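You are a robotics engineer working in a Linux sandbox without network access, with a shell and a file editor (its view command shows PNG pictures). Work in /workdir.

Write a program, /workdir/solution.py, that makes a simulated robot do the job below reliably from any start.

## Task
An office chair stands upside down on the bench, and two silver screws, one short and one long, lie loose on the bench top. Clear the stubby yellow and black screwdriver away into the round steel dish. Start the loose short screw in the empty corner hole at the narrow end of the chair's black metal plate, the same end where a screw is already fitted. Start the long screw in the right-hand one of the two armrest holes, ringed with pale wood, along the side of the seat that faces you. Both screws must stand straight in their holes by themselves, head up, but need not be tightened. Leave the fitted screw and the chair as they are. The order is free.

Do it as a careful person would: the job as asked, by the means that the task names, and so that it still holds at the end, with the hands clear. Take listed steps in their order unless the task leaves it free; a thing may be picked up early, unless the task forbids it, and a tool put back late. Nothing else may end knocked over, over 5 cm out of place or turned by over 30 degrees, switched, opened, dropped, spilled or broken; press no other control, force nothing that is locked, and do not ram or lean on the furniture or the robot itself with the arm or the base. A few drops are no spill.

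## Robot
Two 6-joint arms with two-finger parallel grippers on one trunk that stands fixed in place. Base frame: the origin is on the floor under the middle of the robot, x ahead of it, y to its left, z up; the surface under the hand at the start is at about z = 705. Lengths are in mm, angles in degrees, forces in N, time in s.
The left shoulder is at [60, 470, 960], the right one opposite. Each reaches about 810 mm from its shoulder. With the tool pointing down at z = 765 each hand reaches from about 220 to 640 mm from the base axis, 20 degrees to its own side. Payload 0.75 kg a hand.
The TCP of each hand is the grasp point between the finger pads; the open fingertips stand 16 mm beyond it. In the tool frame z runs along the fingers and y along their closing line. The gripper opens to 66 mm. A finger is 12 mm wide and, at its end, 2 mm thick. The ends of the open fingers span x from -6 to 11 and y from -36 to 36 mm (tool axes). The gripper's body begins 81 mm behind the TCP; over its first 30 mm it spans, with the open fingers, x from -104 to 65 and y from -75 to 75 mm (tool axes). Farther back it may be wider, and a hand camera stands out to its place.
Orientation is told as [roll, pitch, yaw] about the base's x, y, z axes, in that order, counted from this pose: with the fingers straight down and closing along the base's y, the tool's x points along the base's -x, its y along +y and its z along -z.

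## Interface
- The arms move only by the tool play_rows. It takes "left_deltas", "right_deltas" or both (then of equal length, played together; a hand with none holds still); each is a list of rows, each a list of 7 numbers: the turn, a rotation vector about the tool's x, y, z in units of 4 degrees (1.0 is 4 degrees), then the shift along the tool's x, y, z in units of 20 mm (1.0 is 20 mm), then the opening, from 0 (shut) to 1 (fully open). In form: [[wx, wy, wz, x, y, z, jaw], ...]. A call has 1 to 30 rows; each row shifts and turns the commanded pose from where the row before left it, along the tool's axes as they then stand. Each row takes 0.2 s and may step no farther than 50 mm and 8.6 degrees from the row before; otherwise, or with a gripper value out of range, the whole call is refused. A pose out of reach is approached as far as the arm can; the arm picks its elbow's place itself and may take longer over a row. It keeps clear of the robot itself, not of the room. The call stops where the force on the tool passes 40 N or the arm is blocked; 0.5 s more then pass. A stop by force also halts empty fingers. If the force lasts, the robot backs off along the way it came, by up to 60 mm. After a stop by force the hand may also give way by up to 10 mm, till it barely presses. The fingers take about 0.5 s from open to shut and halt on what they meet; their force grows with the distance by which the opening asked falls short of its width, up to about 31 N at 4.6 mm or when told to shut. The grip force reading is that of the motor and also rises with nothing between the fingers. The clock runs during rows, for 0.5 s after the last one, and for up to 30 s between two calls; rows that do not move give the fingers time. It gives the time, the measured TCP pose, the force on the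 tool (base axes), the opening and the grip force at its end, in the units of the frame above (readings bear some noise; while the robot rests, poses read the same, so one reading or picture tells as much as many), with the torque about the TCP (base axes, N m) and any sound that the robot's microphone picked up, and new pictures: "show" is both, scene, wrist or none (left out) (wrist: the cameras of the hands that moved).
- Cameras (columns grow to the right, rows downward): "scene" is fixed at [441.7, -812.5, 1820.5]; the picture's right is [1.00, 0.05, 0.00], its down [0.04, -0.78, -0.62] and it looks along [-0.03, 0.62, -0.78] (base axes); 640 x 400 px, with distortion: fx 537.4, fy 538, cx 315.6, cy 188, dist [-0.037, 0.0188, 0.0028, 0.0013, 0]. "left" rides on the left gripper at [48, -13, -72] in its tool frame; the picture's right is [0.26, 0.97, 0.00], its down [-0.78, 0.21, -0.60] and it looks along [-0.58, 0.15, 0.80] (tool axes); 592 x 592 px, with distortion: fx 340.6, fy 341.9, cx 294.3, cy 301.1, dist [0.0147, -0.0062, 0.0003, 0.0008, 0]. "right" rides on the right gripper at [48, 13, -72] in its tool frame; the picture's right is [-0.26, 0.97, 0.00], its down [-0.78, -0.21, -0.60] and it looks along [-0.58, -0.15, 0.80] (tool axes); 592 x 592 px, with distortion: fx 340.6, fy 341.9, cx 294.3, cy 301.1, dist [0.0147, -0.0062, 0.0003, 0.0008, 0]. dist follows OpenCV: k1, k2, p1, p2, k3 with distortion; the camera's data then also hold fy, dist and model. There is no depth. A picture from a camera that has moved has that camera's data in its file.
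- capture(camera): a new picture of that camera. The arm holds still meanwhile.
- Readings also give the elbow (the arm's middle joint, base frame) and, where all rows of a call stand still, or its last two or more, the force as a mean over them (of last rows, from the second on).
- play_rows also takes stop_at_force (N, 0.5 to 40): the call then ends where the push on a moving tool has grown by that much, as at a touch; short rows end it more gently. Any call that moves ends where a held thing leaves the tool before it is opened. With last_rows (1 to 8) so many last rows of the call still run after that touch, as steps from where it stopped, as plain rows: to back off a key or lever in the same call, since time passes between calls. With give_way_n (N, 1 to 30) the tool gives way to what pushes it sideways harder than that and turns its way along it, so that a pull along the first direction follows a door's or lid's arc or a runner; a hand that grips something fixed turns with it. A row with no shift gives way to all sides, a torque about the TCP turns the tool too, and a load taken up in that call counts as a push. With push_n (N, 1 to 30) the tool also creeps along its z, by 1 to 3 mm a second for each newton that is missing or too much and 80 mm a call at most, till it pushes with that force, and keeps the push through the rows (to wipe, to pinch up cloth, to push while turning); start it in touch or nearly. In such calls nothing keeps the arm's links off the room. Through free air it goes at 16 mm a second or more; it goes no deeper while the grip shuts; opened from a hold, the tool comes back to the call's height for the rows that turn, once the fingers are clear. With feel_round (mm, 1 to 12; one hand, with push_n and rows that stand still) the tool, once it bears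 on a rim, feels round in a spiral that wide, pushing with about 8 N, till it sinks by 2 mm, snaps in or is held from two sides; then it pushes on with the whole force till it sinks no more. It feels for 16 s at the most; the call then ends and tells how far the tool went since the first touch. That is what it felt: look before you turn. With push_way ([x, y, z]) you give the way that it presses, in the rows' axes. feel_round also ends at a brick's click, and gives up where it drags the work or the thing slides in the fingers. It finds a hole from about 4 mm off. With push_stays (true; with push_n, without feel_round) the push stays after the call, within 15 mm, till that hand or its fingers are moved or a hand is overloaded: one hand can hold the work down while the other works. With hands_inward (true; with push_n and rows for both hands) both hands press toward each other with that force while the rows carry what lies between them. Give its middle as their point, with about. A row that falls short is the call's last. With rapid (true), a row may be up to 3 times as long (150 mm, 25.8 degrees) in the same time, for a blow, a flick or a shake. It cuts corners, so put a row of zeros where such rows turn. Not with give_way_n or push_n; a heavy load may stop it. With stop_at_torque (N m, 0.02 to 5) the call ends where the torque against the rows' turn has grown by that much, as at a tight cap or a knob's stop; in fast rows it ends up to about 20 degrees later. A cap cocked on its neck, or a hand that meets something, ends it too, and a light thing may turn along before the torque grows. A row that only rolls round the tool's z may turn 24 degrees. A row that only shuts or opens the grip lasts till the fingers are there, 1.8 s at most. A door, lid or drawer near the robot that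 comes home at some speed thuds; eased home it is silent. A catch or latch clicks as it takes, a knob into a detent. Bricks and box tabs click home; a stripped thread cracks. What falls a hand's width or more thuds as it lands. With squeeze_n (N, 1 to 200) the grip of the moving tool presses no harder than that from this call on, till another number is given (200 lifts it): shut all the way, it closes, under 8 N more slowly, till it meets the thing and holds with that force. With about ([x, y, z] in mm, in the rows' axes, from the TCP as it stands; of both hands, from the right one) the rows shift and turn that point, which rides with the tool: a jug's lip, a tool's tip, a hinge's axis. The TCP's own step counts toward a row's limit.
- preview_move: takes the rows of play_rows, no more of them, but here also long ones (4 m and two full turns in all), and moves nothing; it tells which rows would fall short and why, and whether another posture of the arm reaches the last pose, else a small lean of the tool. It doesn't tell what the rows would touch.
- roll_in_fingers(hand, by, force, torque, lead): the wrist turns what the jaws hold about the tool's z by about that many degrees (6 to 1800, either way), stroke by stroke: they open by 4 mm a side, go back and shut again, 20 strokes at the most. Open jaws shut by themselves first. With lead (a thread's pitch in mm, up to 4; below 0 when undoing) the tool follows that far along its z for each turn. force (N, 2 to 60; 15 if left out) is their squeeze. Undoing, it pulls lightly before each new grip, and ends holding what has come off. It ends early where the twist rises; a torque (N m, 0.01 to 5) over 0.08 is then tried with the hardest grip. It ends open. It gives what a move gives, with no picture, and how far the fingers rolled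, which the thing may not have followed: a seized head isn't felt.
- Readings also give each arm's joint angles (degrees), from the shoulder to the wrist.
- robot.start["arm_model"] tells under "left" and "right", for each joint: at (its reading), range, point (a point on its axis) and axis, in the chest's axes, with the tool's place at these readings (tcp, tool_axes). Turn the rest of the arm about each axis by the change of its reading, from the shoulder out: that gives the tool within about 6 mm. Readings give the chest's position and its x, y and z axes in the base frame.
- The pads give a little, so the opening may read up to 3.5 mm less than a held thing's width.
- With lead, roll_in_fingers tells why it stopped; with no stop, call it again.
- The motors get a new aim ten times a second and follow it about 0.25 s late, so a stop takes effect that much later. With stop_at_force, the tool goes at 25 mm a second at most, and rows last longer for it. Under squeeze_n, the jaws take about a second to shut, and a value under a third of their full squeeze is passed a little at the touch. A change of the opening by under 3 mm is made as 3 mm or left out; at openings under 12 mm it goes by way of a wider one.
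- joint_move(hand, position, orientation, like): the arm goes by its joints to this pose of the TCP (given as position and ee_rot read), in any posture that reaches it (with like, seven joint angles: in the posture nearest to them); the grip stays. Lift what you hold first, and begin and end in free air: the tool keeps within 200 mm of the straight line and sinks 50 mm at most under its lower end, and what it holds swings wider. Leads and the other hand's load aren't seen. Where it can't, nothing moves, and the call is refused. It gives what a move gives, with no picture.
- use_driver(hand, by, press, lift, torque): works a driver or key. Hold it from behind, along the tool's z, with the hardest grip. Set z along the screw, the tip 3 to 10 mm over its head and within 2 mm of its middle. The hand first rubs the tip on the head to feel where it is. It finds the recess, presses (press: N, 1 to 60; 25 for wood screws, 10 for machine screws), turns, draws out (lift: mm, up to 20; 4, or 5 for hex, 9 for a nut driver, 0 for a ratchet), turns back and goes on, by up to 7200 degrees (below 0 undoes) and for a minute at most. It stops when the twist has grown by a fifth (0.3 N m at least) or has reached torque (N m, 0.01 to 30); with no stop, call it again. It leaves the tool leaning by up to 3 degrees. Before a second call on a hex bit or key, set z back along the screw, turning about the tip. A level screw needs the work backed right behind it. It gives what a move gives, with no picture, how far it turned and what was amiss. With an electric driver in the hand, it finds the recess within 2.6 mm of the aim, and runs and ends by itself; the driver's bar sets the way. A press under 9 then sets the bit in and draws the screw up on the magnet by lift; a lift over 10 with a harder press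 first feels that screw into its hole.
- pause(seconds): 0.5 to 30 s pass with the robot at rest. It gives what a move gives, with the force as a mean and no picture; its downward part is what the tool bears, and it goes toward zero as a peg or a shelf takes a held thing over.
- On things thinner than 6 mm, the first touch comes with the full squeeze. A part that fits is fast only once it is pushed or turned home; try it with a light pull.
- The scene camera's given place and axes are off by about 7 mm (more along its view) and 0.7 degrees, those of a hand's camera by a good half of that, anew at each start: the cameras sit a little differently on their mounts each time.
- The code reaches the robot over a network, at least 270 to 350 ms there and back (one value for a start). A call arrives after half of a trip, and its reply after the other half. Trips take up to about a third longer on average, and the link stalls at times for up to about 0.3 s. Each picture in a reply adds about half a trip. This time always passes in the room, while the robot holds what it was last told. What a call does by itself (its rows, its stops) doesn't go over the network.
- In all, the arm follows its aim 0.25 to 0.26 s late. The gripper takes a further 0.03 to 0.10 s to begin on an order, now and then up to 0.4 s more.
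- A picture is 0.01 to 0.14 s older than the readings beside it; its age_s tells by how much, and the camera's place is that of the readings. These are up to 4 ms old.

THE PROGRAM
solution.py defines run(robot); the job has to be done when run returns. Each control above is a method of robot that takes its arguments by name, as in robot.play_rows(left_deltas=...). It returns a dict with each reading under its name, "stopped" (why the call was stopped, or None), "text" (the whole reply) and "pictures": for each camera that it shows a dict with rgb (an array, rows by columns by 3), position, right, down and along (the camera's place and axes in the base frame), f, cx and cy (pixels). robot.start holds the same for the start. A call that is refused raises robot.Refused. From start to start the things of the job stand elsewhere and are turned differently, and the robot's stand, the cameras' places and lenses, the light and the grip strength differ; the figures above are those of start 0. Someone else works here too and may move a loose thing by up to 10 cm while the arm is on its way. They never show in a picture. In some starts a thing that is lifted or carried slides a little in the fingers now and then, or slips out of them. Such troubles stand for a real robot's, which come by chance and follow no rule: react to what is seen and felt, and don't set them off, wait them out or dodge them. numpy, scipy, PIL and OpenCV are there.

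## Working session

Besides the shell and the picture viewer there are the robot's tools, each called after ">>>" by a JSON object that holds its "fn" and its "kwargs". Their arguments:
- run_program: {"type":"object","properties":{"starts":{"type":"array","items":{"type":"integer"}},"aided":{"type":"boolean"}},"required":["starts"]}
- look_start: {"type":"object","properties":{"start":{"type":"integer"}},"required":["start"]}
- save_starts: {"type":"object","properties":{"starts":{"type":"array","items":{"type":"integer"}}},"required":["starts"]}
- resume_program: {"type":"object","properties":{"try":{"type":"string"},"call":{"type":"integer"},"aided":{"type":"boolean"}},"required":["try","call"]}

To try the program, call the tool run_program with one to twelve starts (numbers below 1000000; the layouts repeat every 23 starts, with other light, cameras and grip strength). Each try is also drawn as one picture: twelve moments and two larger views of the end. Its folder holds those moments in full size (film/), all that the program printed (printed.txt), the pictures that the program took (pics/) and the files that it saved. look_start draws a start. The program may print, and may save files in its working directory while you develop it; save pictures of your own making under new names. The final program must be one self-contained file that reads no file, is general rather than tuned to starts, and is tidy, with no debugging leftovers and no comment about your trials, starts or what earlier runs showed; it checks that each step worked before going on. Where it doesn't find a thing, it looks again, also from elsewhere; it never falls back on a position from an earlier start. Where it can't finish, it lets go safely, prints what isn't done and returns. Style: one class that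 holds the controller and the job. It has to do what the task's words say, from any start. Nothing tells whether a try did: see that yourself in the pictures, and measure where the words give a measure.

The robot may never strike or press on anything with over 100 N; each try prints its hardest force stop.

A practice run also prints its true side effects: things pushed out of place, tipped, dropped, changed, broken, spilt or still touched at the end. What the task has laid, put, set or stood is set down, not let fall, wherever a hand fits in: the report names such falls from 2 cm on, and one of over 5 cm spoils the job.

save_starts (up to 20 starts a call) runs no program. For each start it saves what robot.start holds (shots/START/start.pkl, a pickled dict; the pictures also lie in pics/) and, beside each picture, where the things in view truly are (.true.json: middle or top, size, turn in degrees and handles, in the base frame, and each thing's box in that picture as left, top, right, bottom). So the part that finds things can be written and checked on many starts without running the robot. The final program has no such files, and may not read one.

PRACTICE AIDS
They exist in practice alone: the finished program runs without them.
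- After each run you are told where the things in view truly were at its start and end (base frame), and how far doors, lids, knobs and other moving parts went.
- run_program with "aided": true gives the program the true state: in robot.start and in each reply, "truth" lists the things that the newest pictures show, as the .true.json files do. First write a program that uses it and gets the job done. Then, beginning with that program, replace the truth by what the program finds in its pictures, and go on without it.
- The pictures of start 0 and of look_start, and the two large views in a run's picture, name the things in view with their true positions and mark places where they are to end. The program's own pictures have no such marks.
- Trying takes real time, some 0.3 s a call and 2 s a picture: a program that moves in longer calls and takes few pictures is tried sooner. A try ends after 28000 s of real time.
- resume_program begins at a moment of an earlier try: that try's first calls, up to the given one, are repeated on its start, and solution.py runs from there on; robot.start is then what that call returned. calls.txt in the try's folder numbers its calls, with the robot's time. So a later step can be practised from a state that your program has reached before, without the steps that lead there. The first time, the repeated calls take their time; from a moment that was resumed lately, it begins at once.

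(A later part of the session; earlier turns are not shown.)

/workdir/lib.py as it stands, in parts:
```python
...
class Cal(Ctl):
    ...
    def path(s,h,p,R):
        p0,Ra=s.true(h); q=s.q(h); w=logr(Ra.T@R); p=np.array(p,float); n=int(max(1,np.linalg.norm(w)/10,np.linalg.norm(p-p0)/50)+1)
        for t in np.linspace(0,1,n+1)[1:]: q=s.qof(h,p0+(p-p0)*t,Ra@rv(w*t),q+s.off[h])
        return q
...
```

View /workdir/m.png

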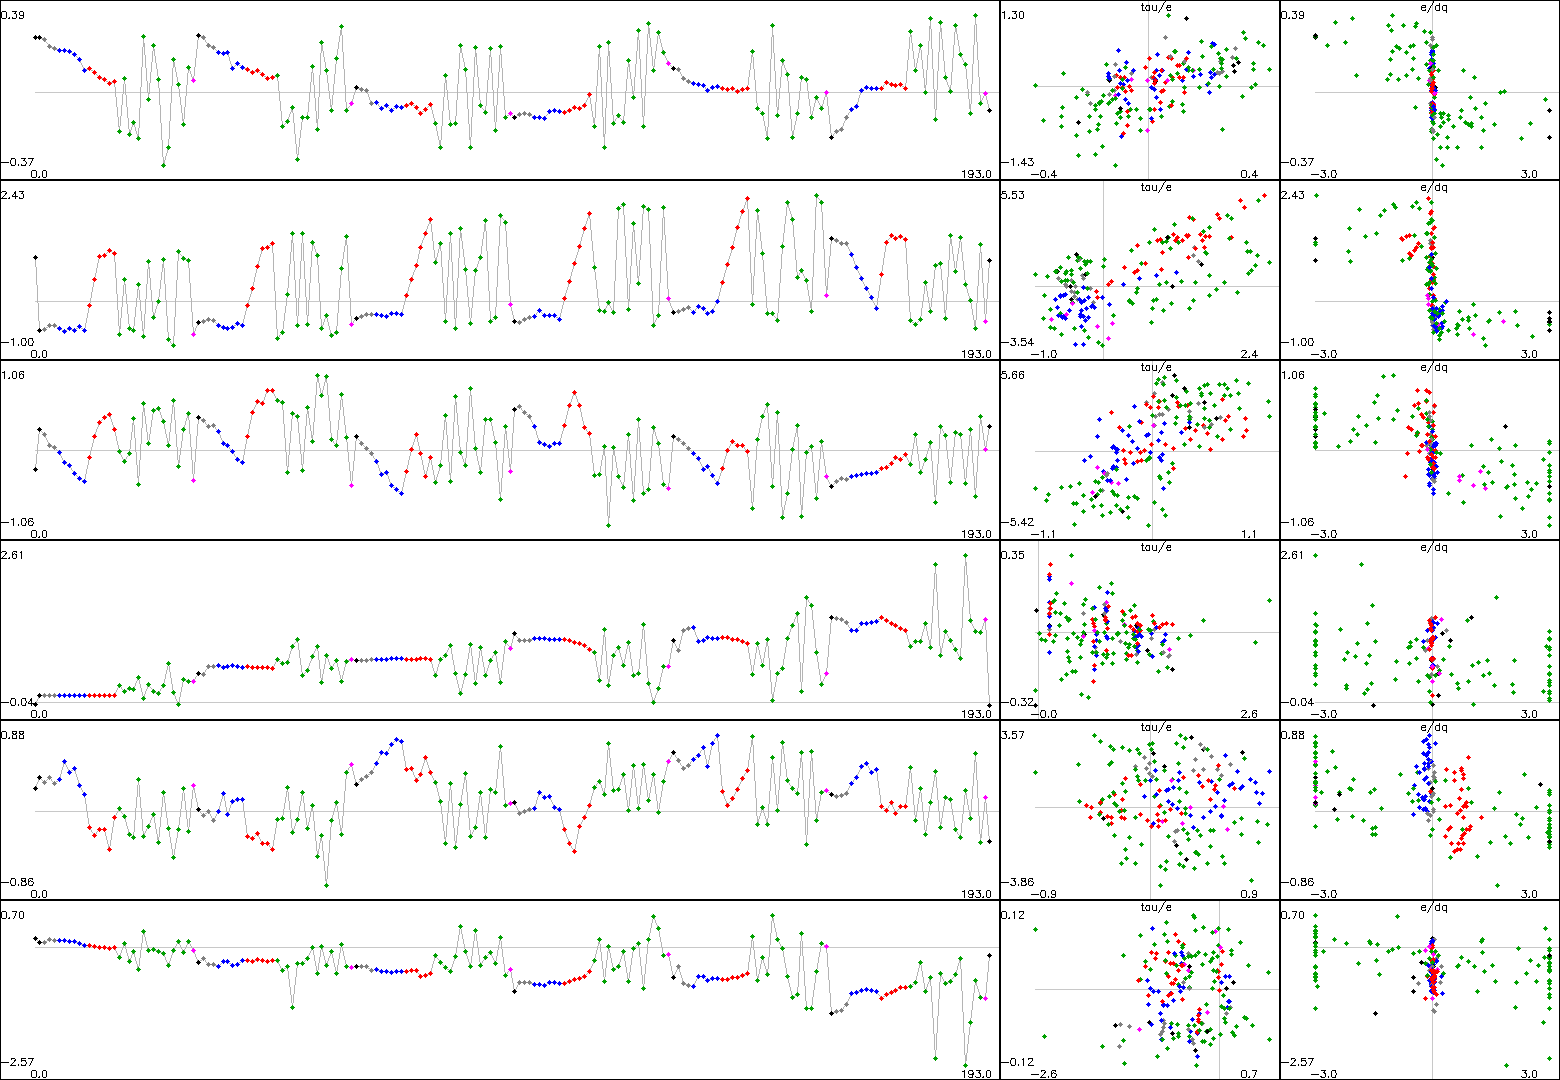

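```bash
cd /workdir; wc -l dev/*.py; cat dev/sfm1.py dev/sfm5.py dev/sfm6.py; cat runs/005_start23/solution.py; python3 -c "
import pickle
s=pickle.load(open('shots/23/start.pkl','rb')); print(s['arm_model']['left']); print({k:v for k,v in s['pictures']['left'].items() if k!='rgb'}); print(s.keys())"
```

```text
   20 dev/dyn.py
   19 dev/lag.py
   46 dev/sfm1.py
   51 dev/sfm2.py
   13 dev/sfm3.py
   26 dev/sfm4.py
   19 dev/sfm5.py
   41 dev/sfm6.py
  235 total
import sys,pickle,cv2,numpy as np
sys.path.insert(0,'/workdir')
from lib import *
def K_of(p): return np.array([[p['f'],0,p['cx']],[0,p['fy'],p['cy']],[0,0,1.]])
def fmask(h):
    m=np.full((592,592),255,np.uint8)
    a=np.array([[0,160],[200,165],[200,250],[0,592]]); b=np.array([[385,270],[415,225],[592,330],[592,592],[440,592]])
    for P in (a,b):
        if h=='right': P=np.c_[591-P[:,0],P[:,1]]
        cv2.fillPoly(m,[P.astype(np.int32)],0)
    return m
sift=cv2.SIFT_create(1500,contrastThreshold=0.015)
def feats(pic,h):
    g=cv2.cvtColor(pic['rgb'],cv2.COLOR_RGB2GRAY); g=cv2.GaussianBlur(g,(0,0),0.8)
    g=cv2.createCLAHE(3,(4,4)).apply(g)
    k,d=sift.detectAndCompute(g,fmask(h))
    uv=np.array([x.pt for x in k],float)
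    xy=cv2.undistortPoints(uv[:,None],K_of(pic),np.array(pic['dist']))[:,0]
    d=np.sqrt(d/d.sum(1,keepdims=True)).astype(np.float32)
    return xy,d
def camR(p):
    M=np.c_[p['right'],p['down'],p['along']]; u,_,v=np.linalg.svd(M); return u@v
def match(a,b):
    S=a@b.T; j=S.argmax(1); i=np.arange(len(a)); best=S[i,j]; mut=S.argmax(0)[j]==i
    S[i,j]=-1; sec=S.max(1)
    ok=mut&(np.sqrt(np.maximum(2-2*best,0))<0.8*np.sqrt(np.maximum(2-2*sec,0)))
    return i[ok],j[ok]
if __name__=='__main__':
    V=[]
    for s in (0,23,46):
        log,st=pickle.load(open(f'runs/005_start{s}/log.pkl','rb'))
        for i,l in enumerate(log):
            xy,d=feats(l['pic'],l['h']); V.append(dict(s=s,i=i,h=l['h'],xy=xy,d=d,R=camR(l['pic']),c=np.array(l['pic']['position']),q=l['q'],pose=l['pose']))
    print(np.mean([len(v['xy']) for v in V]))
    M=[]
    for a in range(len(V)):
        for b in range(a):
            A,B=V[a],V[b]
            if A['R'][:,2]@B['R'][:,2]<0.6 or np.linalg.norm(A['c']-B['c'])>260: continue
            i,j=match(A['d'],B['d'])
            if len(i)<12: continue
            E,m=cv2.findEssentialMat(A['xy'][i],B['xy'][j],np.eye(3),cv2.RANSAC,0.999,1.2/340)
            if m is None or m.sum()<12: continue
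            m=m[:,0]>0; M.append((a,b,i[m],j[m]))
    print(len(M),sum(len(m[2]) for m in M))
    pickle.dump((V,M),open('dev/sfm1.pkl','wb'))
import sys,pickle,numpy as np,cv2
sys.path.insert(0,'/workdir');sys.path.insert(0,'/workdir/dev')
from lib import *
from sfm1 import camR
from scipy.optimize import least_squares
np.set_printoptions(suppress=True,linewidth=200,precision=1)
m=pickle.load(open('dev/sfm4.pkl','rb'))
G=rv([0,0,0.5]); o=np.array([500,50,0.]); t=np.array([0.5,-6.0,0])
m['X']=(m['X']-o)@G.T+o+t; m['Cs']=(m['Cs']-o)@G.T+o+t; m['Rs']=G@m['Rs']; pickle.dump(m,open('dev/map.pkl','wb'))
k=0
for s in (0,23,46):
    log,st=pickle.load(open(f'runs/005_start{s}/log.pkl','rb'))
    for i,l in enumerate(log):
        A=Arm(st,l['h']); p,R=l['pose']; Rc=camR(l['pic']); c=np.array(l['pic']['position'])
        Rm=R.T@Rc; cm=R.T@(c-p)
        Rt=m['Rs'][k]@Rm.T; pt=m['Cs'][k]-Rt@cm
        q0=A.ik(p,R,l['q']); qt=A.ik(pt,Rt,q0)
        if s==0 or i%6==1: print(s,i,l['h'][0],'dp',pt-p,'dR',logr(Rt@R.T),'dRtool',logr(R.T@Rt),'dq',(qt-q0)[IDX],'q',l['q'][IDX].round().astype(int))
        k+=1
import sys,pickle,numpy as np,cv2
sys.path.insert(0,'/workdir');sys.path.insert(0,'/workdir/dev')
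from lib import *
from sfm1 import camR
from scipy.optimize import least_squares
np.set_printoptions(suppress=True,linewidth=200,precision=2)
m=pickle.load(open('dev/map.pkl','rb')); nc=np.bincount(m['ci'])
def grav(A,q):
    p,R,J=A.jac(q); _,_,P=A.fk(q); P=P[IDX]; ax=J[3:].T
    ms=[(0.8,(P[1]+P[2])/2,1),(0.7,(P[2]+P[4])/2,2),(0.9,p-R[:,2]*100,5)]
    return np.array([sum(mm*9.81e-3*np.cross(c-P[j],[0,0,-1])@ax[j] for mm,c,k in ms if j<=k) for j in range(6)])
D={};k=0
for s in (0,23,46):
    log,st=pickle.load(open(f'runs/005_start{s}/log.pkl','rb'))
    for i,l in enumerate(log):
        A=Arm(st,l['h']); p,R=l['pose']; Rc=camR(l['pic']); c=np.array(l['pic']['position'])
        q0=A.ik(p,R,l['q']) if abs(l['q'][5])>8 else l['q']
        p,R,J=A.jac(q0)
        D.setdefault((s,l['h']),[]).append(dict(A=A,q=q0,J=J,p=p,R=R,Rc=Rc,c=c,Rt=m['Rs'][k],ct=m['Cs'][k],g=grav(A,q0),n=nc[k],i=i)); k+=1
def rows(d,mode):
    J=d['J']; lev=d['c']-d['p']; Jc=np.vstack([J[:3]+np.cross(J[3:].T,lev).T*np.pi/180,J[3:]])
    Mt=np.vstack([d['R'],np.zeros((3,3))]); Mr=np.vstack([np.zeros((3,3)),d['R']])
    cols=[Jc,Mt,Mr]
    if mode>=1: cols.append(Jc[:,[1,2,4]]*d['g'][[1,2,4]])
    if mode>=2: cols.append(Jc[:,[4]]*np.tanh(d['g'][4]/0.03))
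    return np.hstack(cols),np.r_[d['ct']-d['c'],logr(d['Rt']@d['Rc'].T)]
W=np.array([1,1,1,4,4,4.])
for mode in (0,1,2):
  # shared gauge: similarity of the map
  keys=list(D); npar=rows(D[keys[0]][0],mode)[0].shape[1]; AA=[];bb=[]
  for n,k in enumerate(keys):
    for d in D[k]:
        if d['n']<60: continue
        a,b=rows(d,mode); full=np.zeros((6,npar*6+7)); full[:,n*npar:(n+1)*npar]=a; x=d['ct']-[450,0,750]
        full[:3,-7:-4]=np.eye(3); full[:3,-4:-1]=np.cross(np.eye(3),x).T*np.pi/180; full[3:,-4:-1]=np.eye(3); full[:3,-1]=x/100
        AA.append(full*W[:,None]);bb.append(b*W)
  AA=np.vstack(AA);bb=np.concatenate(bb); pr=np.r_[np.tile(np.r_[[.2]*6,[.2]*3,[2]*3,[.3]*(npar-12)],6),[.5]*3,[1]*3,1]
  x=np.linalg.lstsq(np.vstack([AA,np.diag(pr)]),np.r_[bb,0*pr],rcond=None)[0]; r=((AA@x-bb).reshape(-1,6)/W)
  print('mode',mode,'rms',r.std(0),'gauge',x[-7:])
  for n,k in enumerate(keys): y=x[n*npar:(n+1)*npar]; print('  ',k,y[:6],y[6:9],y[9:12],y[12:])
  if mode==1: print(r[:38].round(1)[::2])
import sys,os
sys.path.insert(0,'/workdir')
from lib import *
np.set_printoptions(suppress=True,linewidth=200)
def run(robot):
    c=Ctl(robot); log=[]
    def shot(h,p,az,tilt,roll=0):
        c.go(h,p,toolR(az,tilt)@rv([0,0,roll]),quiet=True,hold=2)
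        r=robot.capture(camera=h); L=c.last
        log.append(dict(h=h,pic=r['pictures'][h],q=np.array(L[h+'_joint angles']),pose=c.pose(h),cmd=c.cmd[h],truth=r.get('truth')))
    h='left'
    P=[((300,220,980),0,0),((330,170,900),0,0),((330,170,900),-25,0),((330,170,900),-50,0),((330,170,900),-50,20),((350,150,830),-50,20),((350,150,830),-25,20),((350,150,830),0,15),
       ((350,150,830),0,0),((350,150,780),0,0),((350,150,780),-25,0),((350,150,780),-45,0),((350,150,780),-45,20),((350,150,780),-45,35),((350,150,830),-45,35,30),((350,150,830),-45,35,60),((350,150,830),-45,35,90),
       ((350,150,830),-45,35,120),((350,150,830),-45,35,150),((350,150,830),-45,35,175),((400,150,860),-45,35,175),((460,150,870),-35,35,175),((520,140,870),-35,35,175),((580,120,860),-35,35,175),((620,100,850),-35,35,175),
       ((580,120,860),-35,35,140),((560,130,870),-35,25,100),((560,130,870),-35,25,60),((560,130,870),-35,25,30),((560,130,870),-35,25,0),((560,130,860),-35,40,0),((600,110,850),-35,45,0),((600,110,850),-20,45,0),((600,110,850),-50,45,0),((560,130,860),-35,40,0),
       ((520,160,880),-35,15,0),((470,170,890),-35,0,0),((400,170,900),-15,0,0),((330,170,900),0,0),((300,220,980),0,0)]
    for a in P: shot(h,*a)
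    h='right'
    P=[((300,-200,980),0,0),((330,-130,900),0,0),((330,-130,900),25,0),((330,-130,900),50,0),((330,-60,860),50,15),((330,0,830),50,20),((330,0,830),25,20),((330,-50,830),0,0),((330,-50,830),-25,0),((400,-100,900),0,0),((450,-100,900),20,0),((480,-90,880),40,10),((480,-90,880),40,30),((480,-90,880),40,45),((480,-90,880),20,45),((480,-90,880),60,45),((480,-90,880),40,30),((450,-100,900),20,0),((330,-130,900),0,0),((300,-200,980),0,0)]
    for a in P: shot(h,*a)
    pickle.dump((log,{k:v for k,v in robot.start.items() if k!='pictures'}),open('log.pkl','wb'))
{'at': [42.02, 13.44, 0.0, 84.24, -0.12, 83.02, 42.03], 'range': [[-175.0, 175.0], [-104.0, 70.0], [0.0, 0.0], [2.0, 178.0], [-175.0, 175.0], [-105.0, 126.0], [-175.0, 175.0]], 'point': [[60.0, 470.0, -48.0], [60.0, 470.0, 0.0], [60.0, 470.0, 0.0], [154.8, 384.5, 277.9], [302.1, 251.8, 251.2], [375.7, 185.5, 237.9], [374.9, 186.5, 133.1]], 'axis': [[0.0, 0.0, -1.0], [0.6694, 0.7429, 0.0], [0.0, 0.0, 0.0], [0.6694, 0.7429, 0.0], [-0.7362, 0.6634, 0.1336], [0.6697, 0.7427, 0.0021], [0.0076, -0.0098, 0.9999]], 'slides': [False, False, False, False, False, False, False], 'tcp': [374.2, 187.5, 38.1], 'tool_axes': [[-1.0, -0.0007, 0.0068], [-0.0007, 1.0, 0.0098], [-0.0068, 0.0098, -0.9999]]}
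{'position': array([ 326.2,  174.6, 1069.7]), 'right': array([-0.2556,  0.9667,  0.0121]), 'down': array([0.7793, 0.1987, 0.5943]), 'along': array([ 0.572 ,  0.1613, -0.8042]), 'f': 340.6, 'cx': 294.3, 'cy': 301.1, 'fy': 341.9, 'dist': array([ 0.0147, -0.0062,  0.0003,  0.0008,  0.    ]), 'model': 'radial', 'age_s': 0.019}
dict_keys(['stopped', 'text', 'clock', 'left_position', 'left_ee_rot', 'left_ft_force', 'left_torque', 'left_width', 'left_grasp_force', 'left_joint angles', 'left_elbow', 'right_position', 'right_ee_rot', 'right_ft_force', 'right_torque', 'right_width', 'right_grasp_force', 'right_joint angles', 'right_elbow', 'chest position', 'chest axes', 'pictures', 'arm_model'])
```

```bash
cd /workdir; python3 -c "
import pickle
s=pickle.load(open('shots/23/start.pkl','rb')); print(s['arm_model']['right']); print(s['text'][:1500])"
cat > core.py <<'EOF'
import numpy as np, cv2, pickle
from scipy.spatial.transform import Rotation
DOWN=np.diag([-1.,1.,-1.]); UP=np.array([0,0,1.]); JOINTS=[0,1,3,4,5,6]
def unit(v): v=np.asarray(v,float); return v/np.linalg.norm(v,axis=-1,keepdims=True)
def rot(v): return Rotation.from_rotvec(np.radians(v)).as_matrix()
def rotvec(R): return np.degrees(Rotation.from_matrix(R).as_rotvec())
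def rz(a):
    c,s=np.cos(np.radians(a)),np.sin(np.radians(a)); return np.array([[c,-s,0],[s,c,0],[0,0,1]])
def ry(a):
    c,s=np.cos(np.radians(a)),np.sin(np.radians(a)); return np.array([[c,0,s],[0,1,0],[-s,0,c]])
def wrap(a): return (np.asarray(a)+180)%360-180
def bearing(v): return np.degrees(np.arctan2(v[1],v[0]))
def leaning(az,tilt,roll=0): return rz(az)@ry(180-tilt)@rz(roll)
class Core:
    def __init__(s,robot,start=None):
        s.robot=robot; s.now=robot.start; st=start or robot.start
        s.arm={}; s.off={}; s.q={}; s.lead={}; s.jaw={}
        for h,side in (('left',1),('right',-1)):
            m=st['arm_model'][h]; P=np.array(m['point']); up=P[3]-P[1]
            s.arm[h]=dict(side=side,base=np.array(st['chest position'])+P[1],upper=np.linalg.norm(up),fore=np.linalg.norm(P[5]-P[3]),hand=np.linalg.norm(m['tcp']-P[5]),
                bend=np.degrees(np.arccos(up[2]/np.linalg.norm(up)))*np.sign(np.hypot(*up[:2]))-m['at'][1],range=np.array(m['range'])[JOINTS])
            s.arm[h].update(upper=305.94,fore=300.,hand=200.,bend=11.31)
            s.off[h]=np.zeros(6); s.lead[h]=np.array([0,-.5,0,0,0,0.]); s.jaw[h]=min(1,s.now[h+'_width']/66)
        s.read(s.now)
    def chain(s,h,q):
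        a=s.arm[h]; k=-a['side']; A=rz(k*q[0]); elbow=a['base']+A@ry(q[1]+a['bend'])[:,2]*a['upper']
        F=A@ry(q[1]+q[2]); wrist=elbow+F[:,2]*a['fore']; G=F@rz(k*q[3]); R=G@ry(q[4])@rz(k*q[5])
        return wrist+R[:,2]*a['hand'],R,np.array([a['base'],a['base'],elbow,wrist,wrist,wrist]),np.array([k*UP,A[:,1],A[:,1],k*F[:,2],G[:,1],k*R[:,2]])
    def fk(s,h,q): return s.chain(h,q)[:2]
    def jac(s,h,q,point):
        _,_,P,A=s.chain(h,q); return np.vstack([np.cross(A,point-P).T*np.pi/180,A.T])
    def ik(s,h,p,R,near=None):
        a=s.arm[h]; k=-a['side']; w=p-R[:,2]*a['hand']-a['base']; d=np.linalg.norm(w); u,f=a['upper'],a['fore']
        if d>=u+f-1e-6: return None
        q1=k*bearing(w); e=np.degrees(np.arccos((d*d-u*u-f*f)/(2*u*f)))
        t=np.degrees(np.arccos(w[2]/d)-np.arccos((d*d+u*u-f*f)/(2*u*d))); M=(rz(k*q1)@ry(t+e)).T@R
        q6=np.degrees(np.arccos(np.clip(M[2,2],-1,1))); q5=bearing(M[:,2]); q7=bearing([-M[2,0],M[2,1]])
        Q=np.array([[q1,t-a['bend'],e+a['bend'],wrap(k*q5+n),g*q6,wrap(k*q7+n)] for g,n in ((1,0),(-1,180))])
        return Q[0] if near is None else Q[np.abs(Q-near)[:,3:5].sum(1).argmin()]
    def read(s,r):
        s.now=r
        for h in s.arm:
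            R=Rotation.from_euler('xyz',r[h+'_ee_rot'],degrees=True).as_matrix()@DOWN; q=np.array(r[h+'_joint angles'])[JOINTS]
            f=s.ik(h,np.array(r[h+'_position']),R,q); s.q[h]=f if f is not None and np.abs(f-q).max()<.5 else q
    def pose(s,h): return s.fk(h,s.q[h]+s.off[h])
    def play(s,h,q):
        reach=np.linalg.norm((s.chain(h,q)[2][3]-s.arm[h]['base'])[:2])
        return np.array([-.15,-1.3-reach/700,-.5,-.1,-.3,-.1]),np.array([.15,.5,.4,.1,.2,.1])
    def follow(s,h,path,jaw=None,hold=1,anchor=True,still=.03,**kw):
        if jaw is not None: s.jaw[h]=jaw
        q0=q=s.q[h]; lead=s.lead[h]; aim=q+lead; aims=[]
        for t in path:
            t=t-s.off[h]; lo,hi=s.play(h,t); d=t-q
            lead=np.where(d>still,np.maximum(hi,lead) if not anchor else hi,np.where(d<-still,np.minimum(lo,lead) if not anchor else lo,lead)); aims.append(t+lead); q=t
        rows=[]; p0,R0=s.fk(h,aim)
        for a in aims:
            p,R=s.fk(h,a); w=rotvec(R0.T@R); n=int(max(np.linalg.norm(p-p0)/48,np.linalg.norm(w)/8.4))+1
            for i in range(n): rows.append([*map(float,w/n/4),*map(float,(R0@rot(w*i/n)).T@(p-p0)/n/20),s.jaw[h]])
            p0,R0=p,R
        rows+=[[0]*6+[s.jaw[h]]]*hold; show=kw.pop('show',None)
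        for i in range(0,len(rows),30):
            if show and i+30>=len(rows): kw['show']=show
            s.read(s.robot.play_rows(**{h+'_deltas':rows[i:i+30]},**kw))
            if 'out of reach' in s.now['text']: print('SHORT',s.now['text'][s.now['text'].find('out of reach'):][:200])
            if s.now['stopped']: print('STOP',s.now['stopped']); s.lead[h]=np.zeros(6); return False
        lo,hi=s.play(h,s.q[h]); got=aims[-1]-s.q[h]
        if not anchor: s.lead[h]=got
        elif len(path)>1 or np.abs(q-q0).max()>3: s.lead[h]=np.where(np.abs(s.q[h]-q0)>.2,lead,np.clip(got,lo,hi))
        else: s.lead[h]=np.where(np.abs(s.q[h]-q0)>.15,np.where(s.q[h]>q0,hi,lo),np.clip(got,lo,hi))
        return True
    def line(s,h,p,R,step=25,turn=6,**kw):
        p0,R0=s.pose(h); p=np.asarray(p,float); w=rotvec(R0.T@R); n=int(max(np.linalg.norm(p-p0)/step,np.linalg.norm(w)/turn))+1
        q=s.q[h]+s.off[h]; path=[]
        for t in np.arange(1,n+1)/n:
            q=s.ik(h,p0+(p-p0)*t,R0@rot(w*t),q); path.append(q)
        return s.follow(h,path,**kw)
    def swing(s,h,q,**kw):
        q0=s.q[h]+s.off[h]; n=int(np.max(np.abs(q-q0)/[3,3,4,7,7,8]))+1
        return s.follow(h,[q0+(q-q0)*t for t in np.arange(1,n+1)/n],**kw)
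    def nudge(s,h,g,target,R,soft=.4,**kw):
        "small step that brings tool point g to target without reversing the shoulder"
        q=s.q[h]+s.off[h]; p0,R0=s.fk(h,q); x=p0+R0@g; W=np.array([1,1,1,soft,soft,soft])
        J=s.jac(h,q,x)*W[:,None]; e=np.r_[target-x,rotvec(R@R0.T)]*W
        def solve(free):
            d=np.zeros(6); A=J[:,free]; d[free]=np.linalg.solve(A.T@A+.03*np.eye(len(free)),A.T@e); return d
        d=solve([0,1,2,3,4,5])
        if d[1]<0 and s.lead[h][1]>0: d=solve([0,2,3,4,5])
        return s.follow(h,[q+d],**kw)
    def grip(s,h,jaw,**kw):
        s.jaw[h]=jaw; s.read(s.robot.play_rows(**{h+'_deltas':[[0]*6+[jaw]]},**kw)); return s.now[h+'_width']
EOF
python3 - <<'EOF'
import sys; sys.path.insert(0,'/workdir')
from core import *
np.set_printoptions(suppress=True,linewidth=200,precision=2)
log,st=pickle.load(open('runs/014_start23/dyn.pkl','rb'))
class Rb: start=st
c=Core(Rb)
D={'left':[],'right':[]}
for l in log:
    r=l['rep'];h=l['h'];q=np.array(r[h+'_joint angles'])[JOINTS]; R=Rotation.from_euler('xyz',r[h+'_ee_rot'],degrees=True).as_matrix()@DOWN
    D[h].append(c.ik(h,np.array(r[h+'_position']),R,q)-q)
for h in D: print(np.mean(D[h],0),np.std(D[h],0),np.abs(D[h]).max(0))
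print(st['chest position'],st['chest axes'])
for i in (0,1,2,5,9,4):
    s=pickle.load(open(f'shots/{i}/start.pkl','rb')); print(s['chest position'],s['chest axes'])
    for h in ('left','right'):
        m=s['arm_model'][h];P=np.array(m['point']);up=P[3]-P[1];print(np.linalg.norm(up),np.linalg.norm(P[5]-P[3]),np.linalg.norm(m['tcp']-P[5]),np.degrees(np.arccos(up[2]/np.linalg.norm(up)))-m['at'][1])
EOF
```

```text
{'at': [50.32, 8.42, 0.0, 76.83, 0.1, 95.38, 50.19], 'range': [[-175.0, 175.0], [-104.0, 70.0], [0.0, 0.0], [2.0, 178.0], [-175.0, 175.0], [-105.0, 126.0], [-175.0, 175.0]], 'point': [[60.0, -470.0, -48.1], [60.0, -470.0, 0.0], [60.0, -470.0, 0.0], [125.7, -390.8, 288.0], [252.9, -237.4, 304.6], [316.6, -160.7, 312.8], [315.7, -161.5, 208.1]], 'axis': [[0.0, 0.0, 1.0], [-0.7697, 0.6385, 0.0], [0.0, 0.0, 0.0], [-0.7697, 0.6385, 0.0], [0.6363, 0.767, 0.0827], [-0.7698, 0.6383, 0.0018], [-0.0084, -0.0074, -0.9999]], 'slides': [False, False, False, False, False, False, False], 'tcp': [314.9, -162.2, 113.1], 'tool_axes': [[-1.0, -0.0017, 0.0077], [-0.0018, 1.0, -0.0074], [-0.0076, -0.0074, -0.9999]]}
clock: 0.0
left_position: [374.5, 187.3, 998.0]
left_ee_rot: [0.6, 0.4, 0.0]
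left_ft_force: [0.2, -0.2, -0.1]
left_torque: [-0.05, -0.06, 0.0]
left_width: 65.9
left_grasp_force: 0.0
left_joint angles: [42.0, 13.4, 0.0, 84.2, -0.1, 83.0, 42.0]
left_elbow: [155.1, 385.0, 1237.9]
right_position: [314.9, -162.3, 1073.1]
right_ee_rot: [-0.4, 0.4, 0.1]
right_ft_force: [-0.1, 0.5, 0.0]
right_torque: [-0.01, -0.07, 0.04]
right_width: 65.9
right_grasp_force: 0.0
right_joint angles: [50.3, 8.4, 0.0, 76.8, 0.1, 95.4, 50.2]
right_elbow: [126.0, -391.1, 1247.8]
chest position: [0.1, -0.1, 960.0]
chest axes: [[1.0, -0.0002, 0.0], [0.0002, 1.0, 0.0], [0.0, 0.0, 1.0]]
[-0.   -0.16  0.19  0.   -0.08  0.05] [0.03 0.04 0.07 0.08 0.06 0.1 ] [0.1  0.29 0.39 0.32 0.22 0.42]
[ 0.03 -0.14  0.16 -0.03 -0.06  0.09] [0.03 0.04 0.07 0.09 0.07 0.1 ] [0.1  0.26 0.4  0.26 0.24 0.37]
[0.1, -0.1, 960.0] [[1.0, -0.0002, 0.0], [0.0002, 1.0, 0.0], [0.0, 0.0, 1.0]]
[0.1, -0.0, 960.1] [[1.0, -0.0002, 0.0], [0.0002, 1.0, 0.0], [0.0, 0.0, 1.0]]
305.83879740804633 299.9273578718687 199.71394543196024 11.23109162485569
305.8655423548066 299.9539464651199 199.71281881742095 11.235852073126832
[0.2, -0.0, 959.8] [[1.0, 0.0, 0.0], [0.0, 1.0, 0.0], [0.0, 0.0, 1.0]]
305.8675693825679 299.98896646376846 199.71374514539554 11.228369281506591
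305.8584149569863 300.00576661124364 199.71154197992664 11.221393439146228
[-0.0, 0.1, 960.0] [[1.0, -0.0002, 0.0], [0.0002, 1.0, 0.0], [0.0, 0.0, 1.0]]
305.8362143370206 300.00708324971265 199.7152723253783 11.220151254162978
305.8514999145827 300.02843198603694 199.71054053304246 11.22776744104548
[-0.2, -0.2, 959.9] [[1.0, 0.0002, 0.0], [-0.0002, 1.0, 0.0], [0.0, 0.0, 1.0]]
305.82480278747835 300.02136590583007 199.71932805815266 11.228201799057953
305.8363941717859 300.05396181353785 199.81233695645523 11.219883996023498
[0.1, -0.0, 960.1] [[1.0, -0.0002, 0.0], [0.0002, 1.0, 0.0], [0.0, 0.0, 1.0]]
305.8660327659807 299.9600473396416 199.7265380463998 11.226866770394054
305.8782927897957 300.0856711007708 199.71364500203788 11.21728542684599
[0.2, -0.1, 959.9] [[1.0, -0.0002, 0.0], [0.0002, 1.0, 0.0], [0.0, 0.0, 1.0]]
305.85251347667554 300.0513456060479 199.71026513426898 11.216164400576586
305.8635970494037 299.9348095836827 199.72288301544216 11.23846866783417
```

```bash
cd /workdir; sed -i '/s.arm\[h\].update(upper=305.94/d' core.py
cat > dv.py <<'EOF'
import sys,os
from core import *
np.set_printoptions(suppress=True,linewidth=200,precision=1)
OFF23={'left':[0.54,-0.39,0.45,-0.03,-2.72,1.47],'right':[-0.7,0.03,0.07,0.5,0.16,0.43]};G23=np.array([-4.26,1.78,1.11,-0.15,0.01,0.42,0.39])
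def A(p):
    p=np.array(p,float); x=p-[450,0,750]; return p-(G23[:3]+np.cross(np.radians(G23[3:6]),x)+G23[6]*x/100)
class Dev(Core):
    def __init__(s,robot,state=None):
        super().__init__(robot,robot.start if 'arm_model' in robot.start else pickle.load(open('/workdir/shots/23/start.pkl','rb')))
        s.off={h:np.array(v) for h,v in OFF23.items()}; s.n=0
        if state: s.lead,s.jaw=pickle.load(open(state,'rb'))
    def save(s,name='state.pkl'): pickle.dump((s.lead,s.jaw),open(name,'wb'))
    def fine(s,h,g,t,R,tol=.7,tries=5):
        g=np.array(g,float)
        for i in range(tries):
            p,Rn=s.pose(h); e=p+Rn@g-t
            if np.linalg.norm(e)<tol: break
            s.nudge(h,g,t,R)
        s.rep(h,g,t,R,f'fine{i}')
    def rep(s,h,g,t,R,tag=''):
        p,Rn=s.pose(h); print(h[0],tag,s.now['clock'],'err',p+Rn@g-t,rotvec(Rn@R.T),'w',s.now[h+'_width'],'q',s.q[h].round().astype(int))
    def tell(s,cam,name,what):
        r=s.robot.capture(camera=cam); cv2.imwrite(name+'.png',r['pictures'][cam]['rgb'][...,::-1]); pickle.dump((r['pictures'][cam],s.q,s.now['text']),open(name+'.pkl','wb'))
        T=[t for t in r['truth'] if t['name']==what and t['centre'][0]<745]
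        print('   ',name,[(t['centre'],t['tilt'],t['yaw']) for t in T]); return T[0] if T else None
    def to(s,h,p,R,**kw): return s.swing(h,s.ik(h,np.array(p,float),R,s.q[h]),**kw)
def aimed(az,tilt,close):
    z=leaning(az,tilt)[:,2]; a=rz(close-90)[:,0]; y=unit(np.cross(z,a)); y*=np.sign(y@rz(close)[:,0]); return np.c_[np.cross(y,z),y,z]
EOF
cat > solution.py <<'EOF'
import sys; sys.path.insert(0,'/workdir')
from dv import *
def run(robot):
    c=Dev(robot); h='right'
    R=aimed(43,14,73); p=A([497,-50.5,804])
    c.to(h,[330,-200,900],leaning(43,0)); c.to(h,p-R[:,2]*60,R); c.line(h,p-R[:,2]*8,R,step=10); c.fine(h,[0,0,0],p,R,1.5)
    print(c.grip(h,0)); c.line(h,p+[-10,-10,60],R); c.tell(h,'a','stubby screwdriver')
    d=A([298,-227,728])+(p-A([515,-56,804])); 
    c.line(h,d+[0,0,130],R); c.line(h,d+[0,0,10],R); c.fine(h,[0,0,0],d,R,1.5); c.grip(h,.8); c.line(h,d+[0,0,120],R); c.tell(h,'b','stubby screwdriver')
    h='left'; R=leaning(-22,34,180); head=A([335-13.9,86+5.6,711.5]); g=np.array([0,0,10.]); p=head-R@g
    print(c.ik(h,p,R))
    c.to(h,[350,200,880],leaning(-45,10),jaw=.45); c.to(h,p+[20,0,90],R); c.line(h,p+[0,0,12],R,step=10)
    for dz in (8,4,2,0): c.fine(h,g,head+[0,0,dz],R,.8,3)
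    c.tell(h,'c','long screw'); print(c.grip(h,0)); c.tell(h,'d','long screw'); c.line(h,p+[20,0,130],R); c.tell(h,'e','long screw')
    R=leaning(-50,47); c.to(h,A([450,10,870]),R); c.tell(h,'f','long screw')
    c.to(h,A([503,-57,860]),R); t=c.tell(h,'g','long screw'); print(c.pose(h)[0]-A(t['centre'])); c.save()
EOF
```

```text
(no output)
```

>>> {"fn": "run_program", "kwargs": {"starts": [23], "aided": true}}

```text
start 23: the program ran to its end; ended at 69 s after 45 calls; force stops 2, the hardest at 58 N; side effects: none; picture: runs/015_start23/film.png
truly, at the start (base frame, mm): stubby screwdriver middle [515.0, -56.0, 801.0], turned -17.0 degrees; screw dish middle [298.0, -227.0, 718.0], turned 56.0 degrees; short screw middle [364.0, 169.0, 710.0], turned 0.0 degrees; near left plate hole top [641.0, 80.0, 780.0], turned -102.0 degrees; long screw middle [335.0, 86.0, 710.0], turned -90.0 degrees; near right armrest hole top [510.0, -65.0, 780.0], turned -102.0 degrees; castor middle [399.0, -2.0, 1167.0], turned -102.0 degrees; castor socket middle [567.0, -296.0, 1135.0], turned to 0.0 degrees (shut 0.0, open 360.0); gas lift middle [700.0, -27.0, 1061.0], slid to -0.0 (shut -100.0, open 0.0); five-star base middle [700.0, -27.0, 1120.0], turned to -0.0 degrees (shut 0.0, open 360.0); tilt housing middle [700.0, -34.0, 840.0], turned to -0.0 degrees (shut 0.0, open 12.0); red screwdriver middle [694.0, 143.0, 800.0], turned 174.0 degrees; tilt mechanism middle [700.0, -21.0, 803.0], turned -90.0 degrees; tension knob middle [700.0, -101.0, 852.0], turned to 360.0 degrees (shut 0.0, open 1440.0)
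truly, at the end (base frame, mm): stubby screwdriver middle [300.0, -224.0, 726.0], turned -107.0 degrees; screw dish middle [296.0, -231.0, 718.0], turned 57.0 degrees; short screw middle [364.0, 169.0, 710.0], turned 0.0 degrees; near left plate hole top [641.0, 80.0, 780.0], turned -102.0 degrees; long screw middle [335.0, 86.0, 710.0], turned -90.0 degrees; near right armrest hole top [510.0, -65.0, 780.0], turned -102.0 degrees; tilt housing middle [700.0, -34.0, 840.0], turned to -0.0 degrees (shut 0.0, open 12.0); tension knob middle [700.0, -101.0, 852.0], turned to 360.0 degrees (shut 0.0, open 1440.0); tilt mechanism middle [700.0, -21.0, 803.0], turned -90.0 degrees; chair seat middle [718.0, -13.0, 745.0], turned -102.0 degrees; gas lift middle [700.0, -27.0, 1061.0], slid to -0.0 (shut -100.0, open 0.0); height lever middle [797.0, -2.0, 845.0], turned to -0.0 degrees (shut 0.0, open 12.0); red screwdriver middle [694.0, 143.0, 800.0], turned 174.0 degrees; five-star base middle [700.0, -27.0, 1120.0], turned to -0.0 degrees (shut 0.0, open 360.0); castor middle [399.0, -2.0, 1167.0], turned -102.0 degrees; castor socket middle [567.0, -296.0, 1135.0], turned to 0.0 degrees (shut 0.0, open 360.0)
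truly, parts that move: castor socket turns from 0 (shut) to 360 (open) degrees: 0 at the start, 0 to 0 on the way, 0 at the end; gas lift slides from -100 (shut) to 0 (open) mm: -0 at the start, -0 to -0 on the way, -0 at the end; five-star base turns from 0 (shut) to 360 (open) degrees: -0 at the start, -0 to -0 on the way, -0 at the end; tilt housing turns from 0 (shut) to 12 (open) degrees: -0 at the start, -0 to -0 on the way, -0 at the end; tension knob turns from 0 (shut) to 1440 (open) degrees: 360 at the start, 360 to 360 on the way, 360 at the end; height lever turns from 0 (shut) to 12 (open) degrees: -0 at the start, -0 to -0 on the way, -0 at the end
on: [281.5, -217.1, 848.1]
right_ee_rot: [12.7, -7.5, -
l fine2 45.9 err [10.8  3.4 20.8] [ 0.4 -0.2 -0.1] w 30.0 q [ 63  35 114 -81  25 -66]
SHORT out of reach, approached as far as the arm can: row 1 (row 1: the arm would meet the robot's body; short by 28.0 mm and 2.0 degrees)
right_position: [281.5, -217.1, 848.2]
right_ee_rot: [12.7, -7.5, -
SHORT out of reach, approached as far as the arm can: row 1 (row 1: the arm would meet the robot's body; short by 27.0 mm and 2.0 degrees)
right_position: [281.3, -217.0, 848.5]
right_ee_rot: [12.7, -7.5, -
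SHORT out of reach, approached as far as the arm can: row 1 (row 1: the arm would meet the robot's body; short by 28.0 mm and 2.0 degrees)
right_position: [281.3, -216.9, 848.6]
right_ee_rot: [12.7, -7.5, -
l fine2 48.9 err [10.9  3.7 24.6] [ 0.4 -0.2  0. ] w 30.0 q [ 63  35 114 -81  25 -66]
SHORT out of reach, approached as far as the arm can: row 1 (row 1: the arm would meet the robot's body; short by 28.0 mm and 2.0 degrees)
right_position: [281.4, -216.9, 848.7]
right_ee_rot: [12.8, -7.5, -
SHORT out of reach, approached as far as the arm can: row 1 (row 1: the arm would meet the robot's body; short by 29.0 mm and 2.0 degrees)
right_position: [281.4, -216.8, 848.8]
right_ee_rot: [12.8, -7.5, -
SHORT out of reach, approached as far as the arm can: row 1 (row 1: the arm would meet the robot's body; short by 29.0 mm and 2.0 degrees)
right_position: [281.4, -216.8, 848.9]
right_ee_rot: [12.8, -7.5, -
l fine2 51.8 err [10.9  3.8 26.5] [ 0.4 -0.2  0. ] w 30.0 q [ 63  35 114 -80  25 -66]
SHORT out of reach, approached as far as the arm can: row 1 (row 1: the arm would meet the robot's body; short by 31.0 mm and 2.0 degrees)
right_position: [281.5, -216.8, 849.0]
right_ee_rot: [12.8, -7.5, -
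SHORT out of reach, approached as far as the arm can: row 1 (row 1: the arm would meet the robot's body; short by 32.0 mm and 2.0 degrees)
right_position: [281.5, -216.9, 849.3]
right_ee_rot: [12.8, -7.5, -
SHORT out of reach, approached as far as the arm can: row 1 (row 1: the arm would meet the robot's body; short by 30.0 mm and 2.0 degrees)
right_position: [281.5, -216.9, 849.4]
right_ee_rot: [12.8, -7.6, -
l fine2 54.8 err [10.9  3.9 28.3] [ 0.4 -0.2  0. ] w 30.0 q [ 63  35 114 -81  25 -66]
    c [([335.0, 86.0, 710.0], 84, -90.0)]
0.0
    d [([335.0, 86.0, 710.0], 84, -90.0)]
    e [([335.0, 86.0, 710.0], 84, -90.0)]
    f [([335.0, 86.0, 710.0], 84, -90.0)]
    g [([335.0, 86.0, 710.0], 84, -90.0)]
[ 165.  -142.7  145.3]
```

```bash
cd /workdir; grep -v '^right_' runs/015_start23/printed.txt | cut -c1-200 | head -14; cat runs/015_start23/calls.txt | head -20
```

```text
r fine4 13.8 err [ 1.3 -0.   5.4] [ 0.3 -0.4 -0.2] w 65.9 q [44 52 56 -1 57 61]
55.6
    a [([507.0, -63.0, 866.0], 90, -110.0)]
STOP stopped in row 2 (right hand): the force on the tool passed its limit at 40 N (the readings are from after the stop); the commanded pose is now the measured one
r fine4 28.4 err [2.6 2.1 3.6] [ 0.7 -0.1  0.3] w 30.9 q [ 49  26 134 -10   6  75]
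    b [([300.0, -224.0, 726.0], 90, -107.0)]
[ 64.8  39.6 114.  -89.7  22.3 -52.8]
SHORT out of reach, approached as far as the arm can: row 7 (row 7: the arm would meet the robot's body; short by 6.0 mm and 0.0 degrees)
SHORT out of reach, approached as far as the arm can: row 1 (row 1: the arm would meet the robot's body; short by 25.0 mm and 2.0 degrees)
SHORT out of reach, approached as far as the arm can: row 1 (row 1: the arm would meet the robot's body; short by 24.0 mm and 2.0 degrees)
SHORT out of reach, approached as far as the arm can: row 1 (row 1: the arm would meet the robot's body; short by 22.0 mm and 2.0 degrees)
l fine2 45.9 err [10.8  3.4 20.8] [ 0.4 -0.2 -0.1] w 30.0 q [ 63  35 114 -81  25 -66]
SHORT out of reach, approached as far as the arm can: row 1 (row 1: the arm would meet the robot's body; short by 28.0 mm and 2.0 degrees)
SHORT out of reach, approached as far as the arm can: row 1 (row 1: the arm would meet the robot's body; short by 27.0 mm and 2.0 degrees)
1 2.5 s play_rows
2 5.9 s play_rows
3 7.9 s play_rows
4 9.0 s play_rows
5 10.2 s play_rows
6 11.4 s play_rows
7 12.6 s play_rows
8 13.8 s play_rows
9 14.8 s play_rows
10 16.4 s play_rows
11 16.7 s capture
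12 20.0 s play_rows
13 22.0 s play_rows
14 23.2 s play_rows
15 24.4 s play_rows
16 25.7 s play_rows
17 27.2 s play_rows
18 28.4 s play_rows
19 30.4 s play_rows
20 32.4 s play_rows
```

View /workdir/runs/015_start23/film.png

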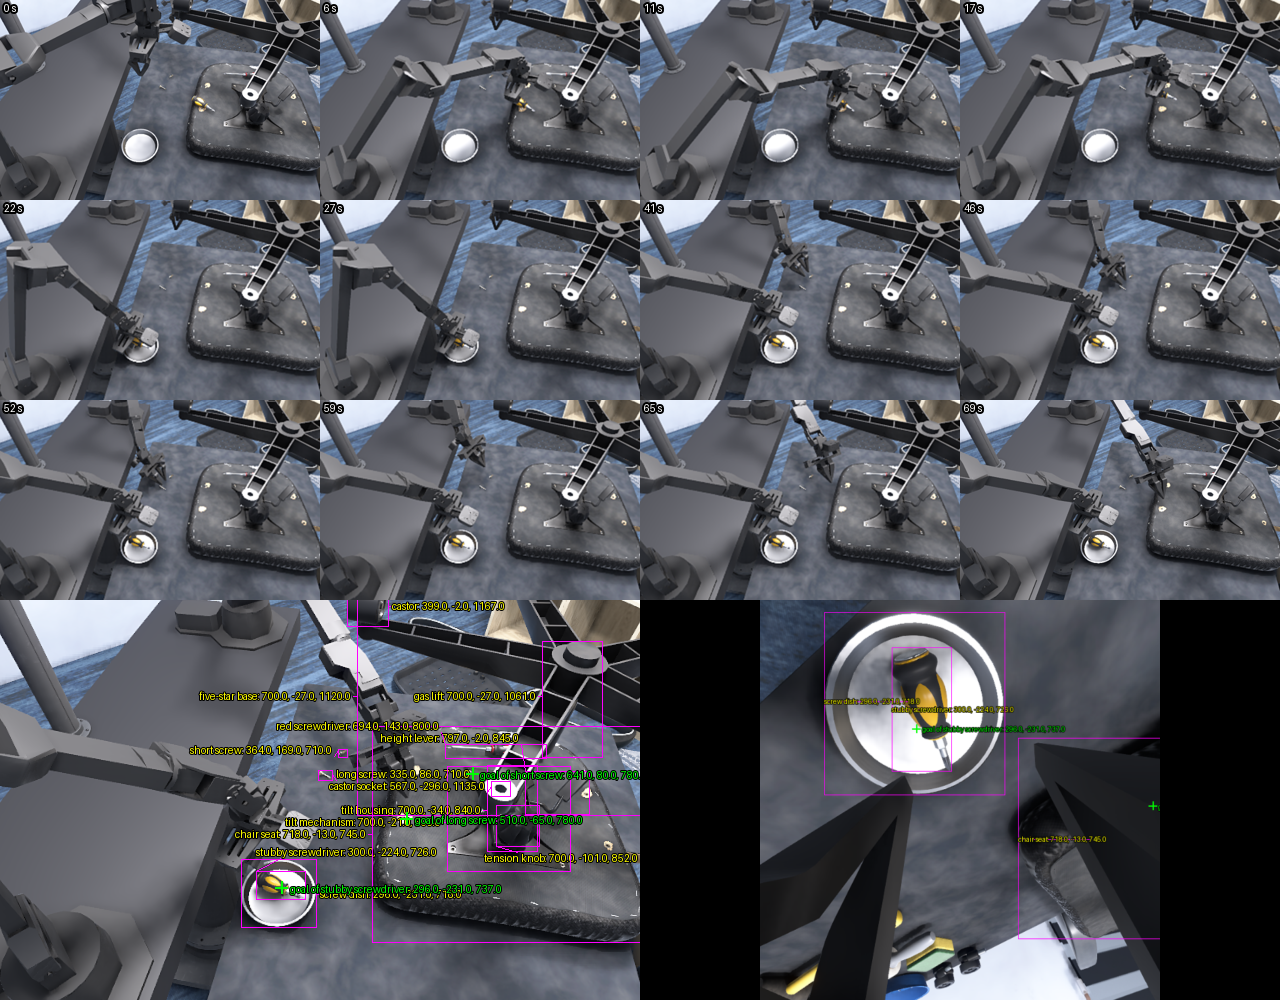

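```bash
cd /workdir; sed -i "s/s.now\['text'\]\[s.now\['text'\].find('out of reach'):\]\[:200\]/s.now['text'][s.now['text'].find('out of reach')+50:].split(chr(10))[0]/" core.py
cat > solution.py <<'EOF'
import sys; sys.path.insert(0,'/workdir')
from dv import *
def run(robot):
    c=Dev(robot); h='right'
    R=aimed(43,14,73); p=A([497,-50.5,804])
    c.to(h,[330,-200,900],leaning(43,0)); c.to(h,p-R[:,2]*60,R); c.line(h,p-R[:,2]*8,R,step=10); c.fine(h,[0,0,0],p,R,1.5,2)
    print(c.grip(h,0,squeeze_n=200)); c.line(h,p+[-10,-10,60],R); c.tell(h,'a','stubby screwdriver')
    d=A([298,-227,730])+(p-A([515,-56,804])); R=leaning(-17,0)
    c.line(h,d+[0,0,130],R); c.line(h,d+[0,0,10],R); c.fine(h,[0,0,0],d,R,1.5,2); c.grip(h,.8); c.line(h,d+[0,0,170],R); c.tell(h,'b','stubby screwdriver')
    h='left'; R=leaning(-22,0); head=A([335-13.9,86+5.6,711.5]); g=np.array([0,0,10.]); p=head-R@g
    c.to(h,[350,200,880],leaning(-45,0),jaw=.45); c.to(h,p+[0,0,60],R); c.line(h,p+[0,0,12],R,step=10)
    for dz in (6,2,0): c.fine(h,g,head+[0,0,dz],R,.8,3)
    c.tell(h,'c','long screw'); print(c.grip(h,0)); c.tell(h,'d','long screw'); c.line(h,p+[0,0,50],R); c.tell(h,'e','long screw')
    head=A([390,110,711.5]); R=leaning(-45,0); p=head-R@g; c.line(h,p+[0,0,50],R); c.line(h,p+[0,0,10],R,step=10)
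    for dz in (4,0): c.fine(h,g,head+[0,0,dz],R,.8,3)
    c.grip(h,.45); c.line(h,p+[0,0,80],R); t=c.tell(h,'e2','long screw')
    R=leaning(-45,34,180); head=A(np.array(t['centre'])-15*rz(-45)[:,0]); head[2]=A([0,0,711.5]+head*[1,1,0])[2]; p=head-R@g
    c.to(h,p+[0,0,90],leaning(-45,20,170)); c.line(h,p+[0,0,50],leaning(-35,34,180)); R=leaning(-35,34,180); c.line(h,p+[0,0,12],R,step=10)
    for dz in (6,2,0): c.fine(h,g,head+[0,0,dz],R,.8,3)
    c.tell(h,'c2','long screw'); print(c.grip(h,0)); c.tell(h,'d2','long screw'); c.line(h,p+[0,0,150],R); c.tell(h,'e3','long screw')
    R=leaning(-50,47); c.to(h,A([450,10,870]),R); c.tell(h,'f','long screw')
    c.to(h,A([503,-57,860]),R); t=c.tell(h,'g','long screw'); print(c.pose(h)[0]-A(t['centre'])); c.save()
EOF
```

```text
(no output)
```

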